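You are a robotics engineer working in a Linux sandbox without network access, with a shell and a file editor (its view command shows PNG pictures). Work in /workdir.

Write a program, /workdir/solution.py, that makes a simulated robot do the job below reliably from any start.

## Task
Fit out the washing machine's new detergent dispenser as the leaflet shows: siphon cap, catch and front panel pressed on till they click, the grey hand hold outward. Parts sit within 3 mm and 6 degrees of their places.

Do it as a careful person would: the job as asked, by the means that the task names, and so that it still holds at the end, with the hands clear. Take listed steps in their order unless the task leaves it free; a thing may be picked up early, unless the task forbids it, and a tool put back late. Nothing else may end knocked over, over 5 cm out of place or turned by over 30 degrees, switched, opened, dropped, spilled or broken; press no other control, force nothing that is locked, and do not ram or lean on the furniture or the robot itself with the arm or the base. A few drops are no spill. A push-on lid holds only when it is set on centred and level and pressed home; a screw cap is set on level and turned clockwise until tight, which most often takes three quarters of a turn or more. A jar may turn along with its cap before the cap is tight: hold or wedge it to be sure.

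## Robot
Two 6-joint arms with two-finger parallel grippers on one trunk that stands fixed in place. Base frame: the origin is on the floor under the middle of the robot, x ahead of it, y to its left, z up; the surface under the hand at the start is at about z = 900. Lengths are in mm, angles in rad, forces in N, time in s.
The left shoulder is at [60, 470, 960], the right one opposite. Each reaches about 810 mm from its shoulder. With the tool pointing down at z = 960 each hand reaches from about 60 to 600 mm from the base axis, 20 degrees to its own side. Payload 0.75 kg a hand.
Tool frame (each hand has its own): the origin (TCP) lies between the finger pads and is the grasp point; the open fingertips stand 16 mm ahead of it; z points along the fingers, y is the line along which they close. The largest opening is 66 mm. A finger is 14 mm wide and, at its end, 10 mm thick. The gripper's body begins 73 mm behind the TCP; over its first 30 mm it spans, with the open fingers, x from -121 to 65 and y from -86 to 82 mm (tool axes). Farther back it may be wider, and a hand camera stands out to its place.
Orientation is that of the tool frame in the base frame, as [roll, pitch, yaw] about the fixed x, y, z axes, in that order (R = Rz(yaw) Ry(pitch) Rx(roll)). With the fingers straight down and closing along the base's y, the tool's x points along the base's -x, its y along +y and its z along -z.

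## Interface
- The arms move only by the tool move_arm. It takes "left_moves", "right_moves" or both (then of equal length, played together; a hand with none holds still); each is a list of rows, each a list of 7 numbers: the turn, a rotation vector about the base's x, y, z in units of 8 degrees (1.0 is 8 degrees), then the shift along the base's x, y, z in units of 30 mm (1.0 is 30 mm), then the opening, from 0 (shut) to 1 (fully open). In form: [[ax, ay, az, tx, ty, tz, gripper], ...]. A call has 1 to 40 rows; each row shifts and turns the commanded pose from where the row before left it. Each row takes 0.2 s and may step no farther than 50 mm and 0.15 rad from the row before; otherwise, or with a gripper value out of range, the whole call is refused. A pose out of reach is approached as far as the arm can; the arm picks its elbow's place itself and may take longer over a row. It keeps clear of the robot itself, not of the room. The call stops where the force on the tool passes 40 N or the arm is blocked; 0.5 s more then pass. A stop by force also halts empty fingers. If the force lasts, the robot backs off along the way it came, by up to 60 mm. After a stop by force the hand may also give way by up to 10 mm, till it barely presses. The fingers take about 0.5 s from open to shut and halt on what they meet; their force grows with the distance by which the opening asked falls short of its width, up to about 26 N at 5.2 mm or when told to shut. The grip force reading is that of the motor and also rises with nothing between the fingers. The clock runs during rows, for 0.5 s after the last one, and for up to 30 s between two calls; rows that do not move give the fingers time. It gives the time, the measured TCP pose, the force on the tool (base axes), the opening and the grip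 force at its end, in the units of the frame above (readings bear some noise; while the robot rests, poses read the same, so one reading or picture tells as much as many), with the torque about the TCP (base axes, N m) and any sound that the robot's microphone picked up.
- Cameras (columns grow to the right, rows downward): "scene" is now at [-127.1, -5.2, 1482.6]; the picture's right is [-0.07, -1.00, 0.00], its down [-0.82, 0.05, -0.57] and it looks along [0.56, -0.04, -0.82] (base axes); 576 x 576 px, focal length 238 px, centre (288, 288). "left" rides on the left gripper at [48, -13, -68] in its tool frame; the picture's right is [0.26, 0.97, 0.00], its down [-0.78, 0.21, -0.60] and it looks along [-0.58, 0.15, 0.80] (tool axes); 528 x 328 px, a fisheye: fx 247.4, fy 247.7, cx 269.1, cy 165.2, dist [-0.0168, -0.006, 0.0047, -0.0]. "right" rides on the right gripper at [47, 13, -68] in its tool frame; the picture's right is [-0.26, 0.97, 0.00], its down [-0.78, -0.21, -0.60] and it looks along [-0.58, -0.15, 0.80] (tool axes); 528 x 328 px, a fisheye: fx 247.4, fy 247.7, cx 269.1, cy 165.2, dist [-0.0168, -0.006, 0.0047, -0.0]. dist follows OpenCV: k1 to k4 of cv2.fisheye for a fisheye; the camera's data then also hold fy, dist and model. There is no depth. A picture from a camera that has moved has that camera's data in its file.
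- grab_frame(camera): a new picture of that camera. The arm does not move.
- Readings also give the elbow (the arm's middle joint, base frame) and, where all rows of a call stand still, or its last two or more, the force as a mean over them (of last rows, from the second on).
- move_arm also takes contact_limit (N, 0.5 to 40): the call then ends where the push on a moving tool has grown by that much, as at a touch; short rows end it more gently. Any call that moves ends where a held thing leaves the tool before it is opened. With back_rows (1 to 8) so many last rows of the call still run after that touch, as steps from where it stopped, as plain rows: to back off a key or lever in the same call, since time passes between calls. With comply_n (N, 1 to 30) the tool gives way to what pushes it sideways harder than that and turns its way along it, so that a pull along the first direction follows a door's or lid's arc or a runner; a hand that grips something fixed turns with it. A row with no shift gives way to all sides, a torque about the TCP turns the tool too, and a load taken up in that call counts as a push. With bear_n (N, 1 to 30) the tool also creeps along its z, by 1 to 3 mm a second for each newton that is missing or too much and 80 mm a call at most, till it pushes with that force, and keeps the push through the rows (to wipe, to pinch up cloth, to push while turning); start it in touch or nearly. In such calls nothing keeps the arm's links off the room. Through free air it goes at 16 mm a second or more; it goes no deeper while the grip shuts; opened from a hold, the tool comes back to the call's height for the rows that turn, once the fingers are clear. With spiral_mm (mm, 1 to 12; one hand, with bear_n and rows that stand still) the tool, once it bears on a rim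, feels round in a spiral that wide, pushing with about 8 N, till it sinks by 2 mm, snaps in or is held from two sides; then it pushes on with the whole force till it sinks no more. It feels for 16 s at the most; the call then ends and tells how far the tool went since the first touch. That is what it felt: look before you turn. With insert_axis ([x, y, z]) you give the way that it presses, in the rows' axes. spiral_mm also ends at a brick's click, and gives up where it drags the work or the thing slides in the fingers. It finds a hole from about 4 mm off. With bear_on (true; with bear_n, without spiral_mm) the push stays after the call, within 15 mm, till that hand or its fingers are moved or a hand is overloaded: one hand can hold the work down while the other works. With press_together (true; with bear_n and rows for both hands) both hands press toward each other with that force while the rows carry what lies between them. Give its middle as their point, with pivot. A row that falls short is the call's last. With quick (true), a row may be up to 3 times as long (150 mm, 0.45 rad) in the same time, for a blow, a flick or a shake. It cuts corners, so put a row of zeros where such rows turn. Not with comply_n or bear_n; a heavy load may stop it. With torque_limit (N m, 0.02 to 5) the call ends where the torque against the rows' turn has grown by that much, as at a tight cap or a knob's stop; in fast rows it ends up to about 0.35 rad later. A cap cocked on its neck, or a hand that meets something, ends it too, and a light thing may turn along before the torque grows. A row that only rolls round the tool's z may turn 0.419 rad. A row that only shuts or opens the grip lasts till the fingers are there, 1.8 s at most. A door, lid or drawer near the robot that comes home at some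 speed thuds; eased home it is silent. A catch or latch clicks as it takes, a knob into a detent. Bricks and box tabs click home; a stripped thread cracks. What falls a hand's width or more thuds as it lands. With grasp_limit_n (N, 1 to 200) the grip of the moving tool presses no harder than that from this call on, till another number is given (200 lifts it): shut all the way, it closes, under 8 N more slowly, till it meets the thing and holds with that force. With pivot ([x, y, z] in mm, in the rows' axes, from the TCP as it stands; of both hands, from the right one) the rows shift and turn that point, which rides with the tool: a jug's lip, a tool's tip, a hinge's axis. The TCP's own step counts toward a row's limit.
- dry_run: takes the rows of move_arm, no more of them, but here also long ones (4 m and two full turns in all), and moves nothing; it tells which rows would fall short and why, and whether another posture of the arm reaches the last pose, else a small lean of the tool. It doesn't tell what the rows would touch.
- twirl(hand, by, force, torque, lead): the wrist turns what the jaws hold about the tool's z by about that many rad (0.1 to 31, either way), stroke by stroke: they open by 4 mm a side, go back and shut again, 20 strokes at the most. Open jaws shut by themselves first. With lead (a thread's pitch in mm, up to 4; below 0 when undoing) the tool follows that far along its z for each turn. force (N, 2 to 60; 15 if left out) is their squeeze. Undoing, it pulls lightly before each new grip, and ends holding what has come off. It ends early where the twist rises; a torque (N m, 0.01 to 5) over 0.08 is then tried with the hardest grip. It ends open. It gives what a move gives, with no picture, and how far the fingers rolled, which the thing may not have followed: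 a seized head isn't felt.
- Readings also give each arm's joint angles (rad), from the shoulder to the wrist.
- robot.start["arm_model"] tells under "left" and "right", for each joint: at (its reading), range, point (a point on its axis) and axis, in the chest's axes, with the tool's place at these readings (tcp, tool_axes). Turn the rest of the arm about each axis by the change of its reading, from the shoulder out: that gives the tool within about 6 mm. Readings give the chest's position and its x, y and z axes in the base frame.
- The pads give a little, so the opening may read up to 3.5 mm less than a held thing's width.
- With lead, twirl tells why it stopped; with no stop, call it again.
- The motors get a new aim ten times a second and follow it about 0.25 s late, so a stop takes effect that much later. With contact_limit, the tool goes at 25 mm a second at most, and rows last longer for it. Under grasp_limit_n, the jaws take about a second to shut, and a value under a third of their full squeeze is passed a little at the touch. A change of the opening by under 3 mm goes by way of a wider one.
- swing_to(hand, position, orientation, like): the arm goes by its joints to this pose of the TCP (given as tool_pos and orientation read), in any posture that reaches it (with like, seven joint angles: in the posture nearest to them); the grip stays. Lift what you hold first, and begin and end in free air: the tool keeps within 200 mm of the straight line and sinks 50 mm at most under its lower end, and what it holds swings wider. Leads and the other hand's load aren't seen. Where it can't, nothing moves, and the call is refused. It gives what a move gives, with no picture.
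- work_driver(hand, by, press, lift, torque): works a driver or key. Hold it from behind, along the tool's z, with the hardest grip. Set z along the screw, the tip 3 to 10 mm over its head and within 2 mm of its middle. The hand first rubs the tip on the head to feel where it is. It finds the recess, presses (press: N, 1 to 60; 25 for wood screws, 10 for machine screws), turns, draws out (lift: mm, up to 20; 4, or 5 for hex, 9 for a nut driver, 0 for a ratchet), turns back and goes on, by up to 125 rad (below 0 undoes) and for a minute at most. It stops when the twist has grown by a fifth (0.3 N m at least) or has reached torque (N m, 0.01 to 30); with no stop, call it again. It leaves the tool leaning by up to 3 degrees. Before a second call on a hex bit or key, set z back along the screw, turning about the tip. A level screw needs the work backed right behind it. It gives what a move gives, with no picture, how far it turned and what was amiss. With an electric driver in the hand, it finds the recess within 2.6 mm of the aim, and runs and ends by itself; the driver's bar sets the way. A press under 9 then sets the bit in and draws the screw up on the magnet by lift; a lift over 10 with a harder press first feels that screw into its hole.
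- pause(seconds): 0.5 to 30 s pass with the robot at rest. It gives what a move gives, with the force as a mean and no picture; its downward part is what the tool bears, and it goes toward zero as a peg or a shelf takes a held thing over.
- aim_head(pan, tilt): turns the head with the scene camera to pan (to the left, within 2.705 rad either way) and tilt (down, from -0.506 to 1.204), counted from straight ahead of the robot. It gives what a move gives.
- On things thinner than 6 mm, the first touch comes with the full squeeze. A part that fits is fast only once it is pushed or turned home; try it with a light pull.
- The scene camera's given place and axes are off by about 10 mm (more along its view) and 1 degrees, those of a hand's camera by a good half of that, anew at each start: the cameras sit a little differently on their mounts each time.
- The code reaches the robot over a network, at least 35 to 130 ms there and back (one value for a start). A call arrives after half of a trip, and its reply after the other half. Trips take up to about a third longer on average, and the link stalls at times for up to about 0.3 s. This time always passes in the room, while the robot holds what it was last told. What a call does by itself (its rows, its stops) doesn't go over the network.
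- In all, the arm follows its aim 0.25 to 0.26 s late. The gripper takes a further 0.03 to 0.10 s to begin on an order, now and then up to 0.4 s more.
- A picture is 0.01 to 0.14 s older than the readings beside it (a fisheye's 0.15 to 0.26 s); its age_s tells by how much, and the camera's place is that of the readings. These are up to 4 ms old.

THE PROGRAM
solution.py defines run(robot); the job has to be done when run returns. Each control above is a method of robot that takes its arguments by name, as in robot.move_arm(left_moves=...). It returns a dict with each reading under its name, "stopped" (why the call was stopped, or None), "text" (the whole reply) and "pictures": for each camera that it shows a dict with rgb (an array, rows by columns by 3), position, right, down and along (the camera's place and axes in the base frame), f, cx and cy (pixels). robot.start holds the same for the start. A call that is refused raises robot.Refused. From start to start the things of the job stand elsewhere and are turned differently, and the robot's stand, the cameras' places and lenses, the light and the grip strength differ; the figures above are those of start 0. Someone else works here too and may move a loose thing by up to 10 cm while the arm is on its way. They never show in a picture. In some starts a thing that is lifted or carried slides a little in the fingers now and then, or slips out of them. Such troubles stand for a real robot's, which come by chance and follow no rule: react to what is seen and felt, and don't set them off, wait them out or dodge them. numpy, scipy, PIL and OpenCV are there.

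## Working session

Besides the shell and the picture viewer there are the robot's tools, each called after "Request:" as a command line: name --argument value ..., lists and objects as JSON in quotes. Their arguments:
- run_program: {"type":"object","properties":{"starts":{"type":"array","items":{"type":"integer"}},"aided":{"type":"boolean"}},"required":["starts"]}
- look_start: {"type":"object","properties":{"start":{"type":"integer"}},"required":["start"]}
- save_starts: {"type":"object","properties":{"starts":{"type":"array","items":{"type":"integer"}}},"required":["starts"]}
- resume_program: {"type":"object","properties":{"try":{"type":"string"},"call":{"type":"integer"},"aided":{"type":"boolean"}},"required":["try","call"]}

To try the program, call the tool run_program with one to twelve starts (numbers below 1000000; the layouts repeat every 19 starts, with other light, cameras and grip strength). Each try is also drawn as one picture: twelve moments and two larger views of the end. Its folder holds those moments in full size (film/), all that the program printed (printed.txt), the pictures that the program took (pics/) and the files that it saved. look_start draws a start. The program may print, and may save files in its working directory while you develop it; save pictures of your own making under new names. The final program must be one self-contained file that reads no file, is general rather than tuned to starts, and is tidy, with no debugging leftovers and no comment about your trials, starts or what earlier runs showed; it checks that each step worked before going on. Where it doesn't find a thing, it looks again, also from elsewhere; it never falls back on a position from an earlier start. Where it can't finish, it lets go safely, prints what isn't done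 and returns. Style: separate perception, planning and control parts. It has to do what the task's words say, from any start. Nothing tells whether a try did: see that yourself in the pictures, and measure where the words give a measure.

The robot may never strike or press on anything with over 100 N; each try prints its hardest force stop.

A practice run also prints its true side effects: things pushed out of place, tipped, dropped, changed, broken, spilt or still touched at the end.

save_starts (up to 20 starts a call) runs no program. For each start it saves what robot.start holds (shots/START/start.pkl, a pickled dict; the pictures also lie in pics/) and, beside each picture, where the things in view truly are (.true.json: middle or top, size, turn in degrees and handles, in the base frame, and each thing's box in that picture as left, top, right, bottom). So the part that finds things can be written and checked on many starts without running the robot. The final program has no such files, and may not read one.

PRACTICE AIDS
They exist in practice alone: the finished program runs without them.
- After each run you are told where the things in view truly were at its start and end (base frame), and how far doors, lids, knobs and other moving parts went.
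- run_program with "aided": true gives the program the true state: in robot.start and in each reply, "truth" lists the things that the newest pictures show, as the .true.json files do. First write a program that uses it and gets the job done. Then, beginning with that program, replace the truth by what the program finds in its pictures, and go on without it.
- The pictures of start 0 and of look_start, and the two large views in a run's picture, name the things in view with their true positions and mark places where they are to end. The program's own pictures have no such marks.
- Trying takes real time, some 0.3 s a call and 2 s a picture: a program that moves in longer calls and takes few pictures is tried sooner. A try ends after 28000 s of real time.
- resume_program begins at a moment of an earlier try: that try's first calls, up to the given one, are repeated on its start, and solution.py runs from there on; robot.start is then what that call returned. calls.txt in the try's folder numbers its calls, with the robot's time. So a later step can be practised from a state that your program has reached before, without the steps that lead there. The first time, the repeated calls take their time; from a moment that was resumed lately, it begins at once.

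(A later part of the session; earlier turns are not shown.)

```bash
cd /workdir && cut -d' ' -f3- runs/017_start0/log.txt
```

```text
near [0.6 0. 1.6 -0. 1.3 0.1]
V0 tries [3. 1. 2. 1. 8. 4. 1. 3. 6. 1.] rms [0.94 0.78 1.2 ] dip keep [-0.38 0.16 -11.35] [0.59 0.3 1.88] centred [-0. -0.23 -11.29] [0.34 0.2 1.35]
V1 tries [4. 3. 1. 1. 1. 7. 3. 3. 1. 5.] rms [0.72 0.75 1.5 ] dip keep [-0.42 0.14 -11.66] [0.59 0.63 1.29] centred [0.18 -0.39 -10.94] [0.42 0.29 0.9 ]
V2 tries [2. 6. 3. 4. 1. 1. 4. 1. 4. 2.] rms [0.88 0.68 0.82] dip keep [-0.19 -0.72 -11.27] [1.3 0.41 1.42] centred [-0.39 0.13 -12.23] [0.43 0.57 0.69]
far [0.94 0.89 0.2 0. 1.86 -0.01]
!! stopped in row 40 (right hand): the arm was blocked (hand on something outside); the commanded pose is now the measured one ['stopped in row 40 (right hand): the arm was blocked (hand on something outside); the commanded pose is now the measured one']
!! None ['right hand out of reach, approached as far as the arm can: row 1 (row 1: the arm is stretched; short by 8.0 mm and 0.0 rad)']
!! None ['right hand out of reach, approached as far as the arm can: row 1 (row 1: the arm is stretched; short by 11.0 mm and 0.0 rad)']
!! None ['right hand out of reach, approached as far as the arm can: row 1 (row 1: the arm is stretched; short by 10.0 mm and 0.0 rad)']
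!! stopped in row 6 (right hand): the force on the tool passed its limit at 40 N (the readings are from after the stop); the commanded pose is now the measured one ['stopped in row 6 (right hand): the force on the tool passed its limit at 40 N (the readings are from after the stop); the commanded pose is now the measured one']
!! None ['right hand out of reach, approached as far as the arm can: row 1 (row 1: joint 5 at its end (1 is at the shoulder); short by 9.0 mm and 0.0 rad)']
!! stopped in row 8 (right hand): the force on the tool passed its limit at 40 N (the readings are from after the stop); the commanded pose is now the measured one ['right hand out of reach, approached as far as the arm can: row 8 (row 8: joint 5 at its end (1 is at the shoulder); short by 7.0 mm and 0.052 rad)', 'stopped in row 8 (right hand): the force on the tool passed its limit at 40 N (the readings are from after the stop); the commanded pose is now the measured one']
!! None ['right hand out of reach, approached as far as the arm can: row 1 (row 1: joint 5 at its end (1 is at the shoulder); short by 8.0 mm and 0.0 rad)']
!! None ['right hand out of reach, approached as far as the arm can: row 1 (row 1: joint 5 at its end (1 is at the shoulder); short by 10.0 mm and 0.0 rad)']
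!! None ['right hand out of reach, approached as far as the arm can: row 1 (row 1: joint 5 at its end (1 is at the shoulder); short by 5.0 mm and 0.0 rad)']
!! None ['right hand out of reach, approached as far as the arm can: row 1 (row 1: joint 5 at its end (1 is at the shoulder); short by 11.0 mm and 0.017 rad)']
!! None ['right hand out of reach, approached as far as the arm can: row 1 (row 1: joint 5 at its end (1 is at the shoulder); short by 11.0 mm and 0.0 rad)']
!! None ['right hand out of reach, approached as far as the arm can: row 1 (row 1: joint 5 at its end (1 is at the shoulder); short by 11.0 mm and 0.0 rad)']
!! None ['right hand out of reach, approached as far as the arm can: row 1 (row 1: joint 5 at its end (1 is at the shoulder); short by 10.0 mm and 0.0 rad)']
!! None ['right hand out of reach, approached as far as the arm can: row 1 (row 1: joint 5 at its end (1 is at the shoulder); short by 9.0 mm and 0.0 rad)']
!! None ['right hand out of reach, approached as far as the arm can: row 1 (row 1: joint 5 at its end (1 is at the shoulder); short by 10.0 mm and 0.0 rad)']
!! None ['right hand out of reach, approached as far as the arm can: row 5 (row 5: joint 5 at its end (1 is at the shoulder); short by 8.0 mm and 0.052 rad)']
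!! stopped in row 2 (right hand): the force on the tool passed its limit at 40 N (the readings are from after the stop); the commanded pose is now the measured one ['right hand out of reach, approached as far as the arm can: row 1 (row 1: joint 5 at its end (1 is at the shoulder); short by 10.0 mm and 0.0 rad)', 'stopped in row 2 (right hand): the force on the tool passed its limit at 40 N (the readings are from after the stop); the commanded pose is now the measured one']
!! stopped in row 4 (right hand): the force on the tool passed its limit at 40 N (the readings are from after the stop); the commanded pose is now the measured one ['stopped in row 4 (right hand): the force on the tool passed its limit at 40 N (the readings are from after the stop); the commanded pose is now the measured one']
!! stopped in row 2 (right hand): the force on the tool passed its limit at 40 N (the readings are from after the stop); the commanded pose is now the measured one ['right hand out of reach, approached as far as the arm can: row 1 (row 1: joint 5 at its end (1 is at the shoulder); short by 9.0 mm and 0.017 rad)', 'stopped in row 2 (right hand): the force on the tool passed its limit at 40 N (the readings are from after the stop); the commanded pose is now the measured one']
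!! None ['right hand out of reach, approached as far as the arm can: row 1 (row 1: joint 5 at its end (1 is at the shoulder); short by 7.0 mm and 0.0 rad)']
!! None ['right hand out of reach, approached as far as the arm can: row 1 (row 1: joint 5 at its end (1 is at the shoulder); short by 11.0 mm and 0.0 rad)']
!! None ['right hand out of reach, approached as far as the arm can: row 1 (row 1: joint 5 at its end (1 is at the shoulder); short by 8.0 mm and 0.0 rad)']
!! None ['right hand out of reach, approached as far as the arm can: row 1 (row 1: joint 5 at its end (1 is at the shoulder); short by 11.0 mm and 0.0 rad)']
!! None ['right hand out of reach, approached as far as the arm can: row 1 (row 1: joint 5 at its end (1 is at the shoulder); short by 10.0 mm and 0.0 rad)']
!! None ['right hand out of reach, approached as far as the arm can: row 1 (row 1: joint 5 at its end (1 is at the shoulder); short by 10.0 mm and 0.0 rad)']
!! None ['right hand out of reach, approached as far as the arm can: row 1 (row 1: joint 5 at its end (1 is at the shoulder); short by 11.0 mm and 0.0 rad)']
!! None ['right hand out of reach, approached as far as the arm can: row 1 (row 1: joint 5 at its end (1 is at the shoulder); short by 6.0 mm and 0.0 rad)']
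!! None ['right hand out of reach, approached as far as the arm can: row 1 (row 1: joint 5 at its end (1 is at the shoulder); short by 10.0 mm and 0.0 rad)']
!! None ['right hand out of reach, approached as far as the arm can: row 1 (row 1: joint 5 at its end (1 is at the shoulder); short by 10.0 mm and 0.0 rad)']
!! None ['right hand out of reach, approached as far as the arm can: row 1 (row 1: joint 5 at its end (1 is at the shoulder); short by 11.0 mm and 0.0 rad)']
!! None ['right hand out of reach, approached as far as the arm can: row 4 (row 4: joint 5 at its end (1 is at the shoulder); short by 8.0 mm and 0.052 rad)']
!! stopped in row 2 (right hand): the force on the tool passed its limit at 40 N (the readings are from after the stop); the commanded pose is now the measured one ['right hand out of reach, approached as far as the arm can: row 1 (row 1: joint 5 at its end (1 is at the shoulder); short by 10.0 mm and 0.0 rad)', 'stopped in row 2 (right hand): the force on the tool passed its limit at 40 N (the readings are from after the stop); the commanded pose is now the measured one']
!! None ['right hand out of reach, approached as far as the arm can: row 1 (row 1: joint 5 at its end (1 is at the shoulder); short by 9.0 mm and 0.0 rad)']
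!! None ['right hand out of reach, approached as far as the arm can: row 1 (row 1: joint 5 at its end (1 is at the shoulder); short by 10.0 mm and 0.0 rad)']
!! None ['right hand out of reach, approached as far as the arm can: row 1 (row 1: joint 5 at its end (1 is at the shoulder); short by 9.0 mm and 0.0 rad)']
!! stopped in row 8 (right hand): the force on the tool passed its limit at 40 N (the readings are from after the stop); the commanded pose is now the measured one ['stopped in row 8 (right hand): the force on the tool passed its limit at 40 N (the readings are from after the stop); the commanded pose is now the measured one']
!! None ['right hand out of reach, approached as far as the arm can: row 1 (row 1: joint 5 at its end (1 is at the shoulder); short by 10.0 mm and 0.017 rad)']
!! None ['right hand out of reach, approached as far as the arm can: row 1 (row 1: joint 5 at its end (1 is at the shoulder); short by 10.0 mm and 0.017 rad)']
!! None ['right hand out of reach, approached as far as the arm can: row 5 (row 5: joint 5 at its end (1 is at the shoulder); short by 8.0 mm and 0.052 rad)']
!! None ['right hand out of reach, approached as far as the arm can: row 1 (row 1: joint 5 at its end (1 is at the shoulder); short by 9.0 mm and 0.0 rad)']
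!! None ['right hand out of reach, approached as far as the arm can: row 1 (row 1: joint 5 at its end (1 is at the shoulder); short by 9.0 mm and 0.0 rad)']
!! stopped in row 2 (right hand): the force on the tool passed its limit at 40 N (the readings are from after the stop); the commanded pose is now the measured one ['right hand out of reach, approached as far as the arm can: row 1 (row 1: joint 5 at its end (1 is at the shoulder); short by 9.0 mm and 0.0 rad)', 'stopped in row 2 (right hand): the force on the tool passed its limit at 40 N (the readings are from after the stop); the commanded pose is now the measured one']
!! stopped in row 2 (right hand): the force on the tool passed its limit at 40 N (the readings are from after the stop); the commanded pose is now the measured one ['right hand out of reach, approached as far as the arm can: row 1 (row 1: joint 5 at its end (1 is at the shoulder); short by 8.0 mm and 0.0 rad)', 'stopped in row 2 (right hand): the force on the tool passed its limit at 40 N (the readings are from after the stop); the commanded pose is now the measured one']
!! None ['right hand out of reach, approached as far as the arm can: row 1 (row 1: joint 5 at its end (1 is at the shoulder); short by 9.0 mm and 0.0 rad)']
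!! None ['right hand out of reach, approached as far as the arm can: row 1 (row 1: joint 5 at its end (1 is at the shoulder); short by 5.0 mm and 0.0 rad)']
!! None ['right hand out of reach, approached as far as the arm can: row 1 (row 1: joint 5 at its end (1 is at the shoulder); short by 9.0 mm and 0.017 rad)']
!! None ['right hand out of reach, approached as far as the arm can: row 1 (row 1: joint 5 at its end (1 is at the shoulder); short by 11.0 mm and 0.0 rad)']
!! None ['right hand out of reach, approached as far as the arm can: row 1 (row 1: joint 5 at its end (1 is at the shoulder); short by 9.0 mm and 0.0 rad)']
!! None ['right hand out of reach, approached as far as the arm can: row 1 (row 1: joint 5 at its end (1 is at the shoulder); short by 10.0 mm and 0.0 rad)']
!! None ['right hand out of reach, approached as far as the arm can: row 1 (row 1: joint 5 at its end (1 is at the shoulder); short by 10.0 mm and 0.0 rad)']
!! None ['right hand out of reach, approached as far as the arm can: row 1 (row 1: joint 5 at its end (1 is at the shoulder); short by 11.0 mm and 0.0 rad)']
!! None ['right hand out of reach, approached as far as the arm can: row 1 (row 1: joint 5 at its end (1 is at the shoulder); short by 10.0 mm and 0.0 rad)']
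!! None ['right hand out of reach, approached as far as the arm can: row 1 (row 1: joint 5 at its end (1 is at the shoulder); short by 12.0 mm and 0.0 rad)']
!! stopped in row 10 (right hand): the force on the tool passed its limit at 40 N (the readings are from after the stop); the commanded pose is now the measured one ['stopped in row 10 (right hand): the force on the tool passed its limit at 40 N (the readings are from after the stop); the commanded pose is now the measured one']
!! None ['right hand out of reach, approached as far as the arm can: row 1 (row 1: joint 5 at its end (1 is at the shoulder); short by 10.0 mm and 0.017 rad)']
!! None ['right hand out of reach, approached as far as the arm can: row 1 (row 1: joint 5 at its end (1 is at the shoulder); short by 10.0 mm and 0.017 rad)']
!! None ['right hand out of reach, approached as far as the arm can: row 1 (row 1: joint 5 at its end (1 is at the shoulder); short by 10.0 mm and 0.0 rad)']
!! stopped in row 6 (right hand): the force on the tool passed its limit at 40 N (the readings are from after the stop); the commanded pose is now the measured one ['right hand out of reach, approached as far as the arm can: row 6 (row 6: joint 5 at its end (1 is at the shoulder); short by 7.0 mm and 0.052 rad)', 'stopped in row 6 (right hand): the force on the tool passed its limit at 40 N (the readings are from after the stop); the commanded pose is now the measured one']
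!! None ['right hand out of reach, approached as far as the arm can: row 1 (row 1: joint 5 at its end (1 is at the shoulder); short by 8.0 mm and 0.0 rad)']
!! None ['right hand out of reach, approached as far as the arm can: row 1 (row 1: joint 5 at its end (1 is at the shoulder); short by 10.0 mm and 0.0 rad)']
!! None ['right hand out of reach, approached as far as the arm can: row 1 (row 1: joint 5 at its end (1 is at the shoulder); short by 10.0 mm and 0.0 rad)']
!! None ['right hand out of reach, approached as far as the arm can: row 1 (row 1: joint 5 at its end (1 is at the shoulder); short by 10.0 mm and 0.0 rad)']
!! None ['right hand out of reach, approached as far as the arm can: row 1 (row 1: joint 5 at its end (1 is at the shoulder); short by 6.0 mm and 0.0 rad)']
!! None ['right hand out of reach, approached as far as the arm can: row 1 (row 1: joint 5 at its end (1 is at the shoulder); short by 11.0 mm and 0.0 rad)']
!! None ['right hand out of reach, approached as far as the arm can: row 1 (row 1: joint 5 at its end (1 is at the shoulder); short by 11.0 mm and 0.0 rad)']
!! None ['right hand out of reach, approached as far as the arm can: row 1 (row 1: joint 5 at its end (1 is at the shoulder); short by 10.0 mm and 0.0 rad)']
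!! None ['right hand out of reach, approached as far as the arm can: row 1 (row 1: joint 5 at its end (1 is at the shoulder); short by 11.0 mm and 0.0 rad)']
!! None ['right hand out of reach, approached as far as the arm can: row 1 (row 1: joint 5 at its end (1 is at the shoulder); short by 10.0 mm and 0.0 rad)']
!! None ['right hand out of reach, approached as far as the arm can: row 1 (row 1: joint 5 at its end (1 is at the shoulder); short by 10.0 mm and 0.0 rad)']
!! None ['right hand out of reach, approached as far as the arm can: row 1 (row 1: joint 5 at its end (1 is at the shoulder); short by 9.0 mm and 0.0 rad)']
!! None ['right hand out of reach, approached as far as the arm can: row 1 (row 1: joint 5 at its end (1 is at the shoulder); short by 10.0 mm and 0.0 rad)']
!! stopped in row 12 (right hand): the force on the tool passed its limit at 56 N (the readings are from after the stop); the commanded pose is now the measured one ['stopped in row 12 (right hand): the force on the tool passed its limit at 56 N (the readings are from after the stop); the commanded pose is now the measured one']
!! None ['right hand out of reach, approached as far as the arm can: row 1 (row 1: joint 5 at its end (1 is at the shoulder); short by 8.0 mm and 0.0 rad)']
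!! None ['right hand out of reach, approached as far as the arm can: row 1 (row 1: joint 5 at its end (1 is at the shoulder); short by 10.0 mm and 0.0 rad)']
!! None ['right hand out of reach, approached as far as the arm can: row 1 (row 1: joint 5 at its end (1 is at the shoulder); short by 10.0 mm and 0.0 rad)']
!! None ['right hand out of reach, approached as far as the arm can: row 1 (row 1: joint 5 at its end (1 is at the shoulder); short by 11.0 mm and 0.0 rad)']
!! stopped in row 6 (right hand): the force on the tool passed its limit at 40 N (the readings are from after the stop); the commanded pose is now the measured one ['right hand out of reach, approached as far as the arm can: row 5 (row 5: joint 5 at its end (1 is at the shoulder); short by 8.0 mm and 0.052 rad)', 'stopped in row 6 (right hand): the force on the tool passed its limit at 40 N (the readings are from after the stop); the commanded pose is now the measured one']
!! stopped in row 2 (right hand): the force on the tool passed its limit at 40 N (the readings are from after the stop); the commanded pose is now the measured one ['right hand out of reach, approached as far as the arm can: row 1 (row 1: joint 5 at its end (1 is at the shoulder); short by 8.0 mm and 0.0 rad)', 'stopped in row 2 (right hand): the force on the tool passed its limit at 40 N (the readings are from after the stop); the commanded pose is now the measured one']
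!! None ['right hand out of reach, approached as far as the arm can: row 1 (row 1: joint 5 at its end (1 is at the shoulder); short by 9.0 mm and 0.0 rad)']
!! None ['right hand out of reach, approached as far as the arm can: row 1 (row 1: joint 5 at its end (1 is at the shoulder); short by 10.0 mm and 0.0 rad)']
!! None ['right hand out of reach, approached as far as the arm can: row 1 (row 1: joint 5 at its end (1 is at the shoulder); short by 6.0 mm and 0.0 rad)']
V0 tries [8. 8. 8. 8. 8. 8. 8. 8. 8. 8.] rms [88.07 3.88 123.73] dip keep [-20.86 0.69 -26.02] [27.01 0.73 52.05] centred [-1.08 0.04 -2.01] [1.6 0.06 3.83]
!! None ['right hand out of reach, approached as far as the arm can: row 1 (row 1: joint 5 at its end (1 is at the shoulder); short by 10.0 mm and 0.017 rad)']
!! None ['right hand out of reach, approached as far as the arm can: row 1 (row 1: joint 5 at its end (1 is at the shoulder); short by 9.0 mm and 0.017 rad)']
!! None ['right hand out of reach, approached as far as the arm can: row 1 (row 1: joint 5 at its end (1 is at the shoulder); short by 10.0 mm and 0.017 rad)']
!! None ['right hand out of reach, approached as far as the arm can: row 1 (row 1: joint 5 at its end (1 is at the shoulder); short by 8.0 mm and 0.017 rad)']
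!! None ['right hand out of reach, approached as far as the arm can: row 3 (row 3: joint 5 at its end (1 is at the shoulder); short by 11.0 mm and 0.017 rad)']
!! None ['right hand out of reach, approached as far as the arm can: row 21 (row 21: joint 5 at its end (1 is at the shoulder); short by 7.0 mm and 0.017 rad)']
!! None ['right hand out of reach, approached as far as the arm can: row 1 (row 1: joint 5 at its end (1 is at the shoulder); short by 6.0 mm and 0.017 rad)']
!! None ['right hand out of reach, approached as far as the arm can: row 3 (row 3: joint 5 at its end (1 is at the shoulder); short by 4.0 mm and 0.035 rad)']
!! None ["right hand out of reach, approached as far as the arm can: row 8 (row 8: the arm would meet the robot's body; short by 5.0 mm and 0.017 rad)"]
!! None ["right hand out of reach, approached as far as the arm can: row 1 (row 1: the arm would meet the robot's body; short by 5.0 mm and 0.017 rad)"]
!! None ['right hand out of reach, approached as far as the arm can: row 9 (row 9: the arm is stretched; short by 7.0 mm and 0.017 rad)']
!! None ['right hand out of reach, approached as far as the arm can: row 14 (row 14: the arm is stretched; short by 10.0 mm and 0.035 rad)']
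!! None ['right hand out of reach, approached as far as the arm can: row 29 (row 29: the arm is stretched; short by 8.0 mm and 0.052 rad)']
!! None ['right hand out of reach, approached as far as the arm can: row 39 (row 39: joint 4 at its end (1 is at the shoulder); short by 10.0 mm and 0.052 rad)']
!! None ['right hand out of reach, approached as far as the arm can: row 2 (row 2: joint 4 at its end (1 is at the shoulder); short by 10.0 mm and 0.07 rad)']
!! None ['right hand out of reach, approached as far as the arm can: row 19 (row 19: joint 6 at its end (1 is at the shoulder); short by 6.0 mm and 0.052 rad)']
!! None ['right hand out of reach, approached as far as the arm can: row 1 (row 1: joint 6 at its end (1 is at the shoulder); short by 5.0 mm and 0.035 rad)']
!! None ['right hand out of reach, approached as far as the arm can: row 2 (row 2: joint 6 at its end (1 is at the shoulder); short by 11.0 mm and 0.07 rad)']
!! None ['right hand out of reach, approached as far as the arm can: row 2 (row 2: joint 6 at its end (1 is at the shoulder); short by 9.0 mm and 0.052 rad)']
!! None ['right hand out of reach, approached as far as the arm can: row 5 (row 5: joint 4, 6 at its end (1 is at the shoulder); short by 6.0 mm and 0.07 rad)']
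!! None ['right hand out of reach, approached as far as the arm can: row 1 (row 1: joint 4, 6 at its end (1 is at the shoulder); short by 6.0 mm and 0.052 rad)']
!! None ['right hand out of reach, approached as far as the arm can: row 3 (row 3: joint 4, 6 at its end (1 is at the shoulder); short by 6.0 mm and 0.105 rad)']
!! None ['right hand out of reach, approached as far as the arm can: row 2 (row 2: joint 4, 6 at its end (1 is at the shoulder); short by 8.0 mm and 0.105 rad)']
!! None ['right hand out of reach, approached as far as the arm can: row 1 (row 1: joint 4, 6 at its end (1 is at the shoulder); short by 3.0 mm and 0.035 rad)']
!! None ['right hand out of reach, approached as far as the arm can: row 1 (row 1: joint 4, 6 at its end (1 is at the shoulder); short by 4.0 mm and 0.052 rad)']
!! None ['right hand out of reach, approached as far as the arm can: row 25 (row 25: joint 5, 6 at its end (1 is at the shoulder); short by 6.0 mm and 0.017 rad)']
!! None ['right hand out of reach, approached as far as the arm can: row 1 (row 1: joint 5, 6 at its end (1 is at the shoulder); short by 7.0 mm and 0.035 rad)']
!! None ['right hand out of reach, approached as far as the arm can: row 1 (row 1: joint 5, 6 at its end (1 is at the shoulder); short by 6.0 mm and 0.035 rad)']
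!! None ['right hand out of reach, approached as far as the arm can: row 2 (row 2: joint 5, 6 at its end (1 is at the shoulder); short by 8.0 mm and 0.035 rad)']
!! None ['right hand out of reach, approached as far as the arm can: row 1 (row 1: joint 5, 6 at its end (1 is at the shoulder); short by 5.0 mm and 0.035 rad)']
!! None ['right hand out of reach, approached as far as the arm can: row 1 (row 1: joint 5, 6 at its end (1 is at the shoulder); short by 9.0 mm and 0.07 rad)']
!! None ['right hand out of reach, approached as far as the arm can: row 1 (row 1: joint 5, 6 at its end (1 is at the shoulder); short by 12.0 mm and 0.105 rad)']
!! None ['right hand out of reach, approached as far as the arm can: row 1 (row 1: joint 5, 6 at its end (1 is at the shoulder); short by 16.0 mm and 0.087 rad)']
!! None ['right hand out of reach, approached as far as the arm can: row 1 (row 1: joint 5, 6 at its end (1 is at the shoulder); short by 15.0 mm and 0.122 rad)']
!! None ['right hand out of reach, approached as far as the arm can: row 1 (row 1: joint 5, 6 at its end (1 is at the shoulder); short by 7.0 mm and 0.017 rad)']
!! None ['right hand out of reach, approached as far as the arm can: row 1 (row 1: joint 5, 6 at its end (1 is at the shoulder); short by 15.0 mm and 0.052 rad)']
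!! None ['right hand out of reach, approached as far as the arm can: row 1 (row 1: joint 5, 6 at its end (1 is at the shoulder); short by 13.0 mm and 0.052 rad)']
recent call last):
File "solution.py", line 2057, in run
  try: job(REC)
       ~~~^^^^^
File "solution.py", line 2079, in job
  else: step(goal,D1,*{'V1':(0.4,FRICTION),'V2':(0.2,F2)}[v])
        ~~~~^^^^^^^^^^^^^^^^^^^^^^^^^^^^^^^^^^^^^^^^^^^^^^^^^
File "solution.py", line 2068, in step
  arms.drive(hand,[np.where(goes,q+fr*np.sign(q-now),now+lead)+arms.sag[hand]],10.)
  ~~~~~~~~~~^^^^^^^^^^^^^^^^^^^^^^^^^^^^^^^^^^^^^^^^^^^^^^^^^^^^^^^^^^^^^^^^^^^^^^^
File "solution.py", line 1563, in drive
  return all(self._call(hand, steps[first:first + MOST_ROWS], **options)
             for first in range(0, len(steps), MOST_ROWS))
File "solution.py", line 1563, in <genexpr>
  return all(self._call(hand, steps[first:first + MOST_ROWS], **options)
             ~~~~~~~~~~^^^^^^^^^^^^^^^^^^^^^^^^^^^^^^^^^^^^^^^^^^^^^^^^^
File "solution.py", line 1541, in _call
  self.reply = self.robot.move_arm(**{f"{hand}_moves": rows}, **options)
               ~~~~~~~~~~~~~~~~~~~^^^^^^^^^^^^^^^^^^^^^^^^^^^^^^^^^^^^^^
File "solution.py", line 2010, in call
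  r=getattr(s.robot,name)(**k); s.log.append((name,k,s.slim(r))); s.n+=1; s.note(name,r)
  return self._answer()
         ~~~~~~~~~~~~^^
22 steps farther than a row can; nothing moved
```

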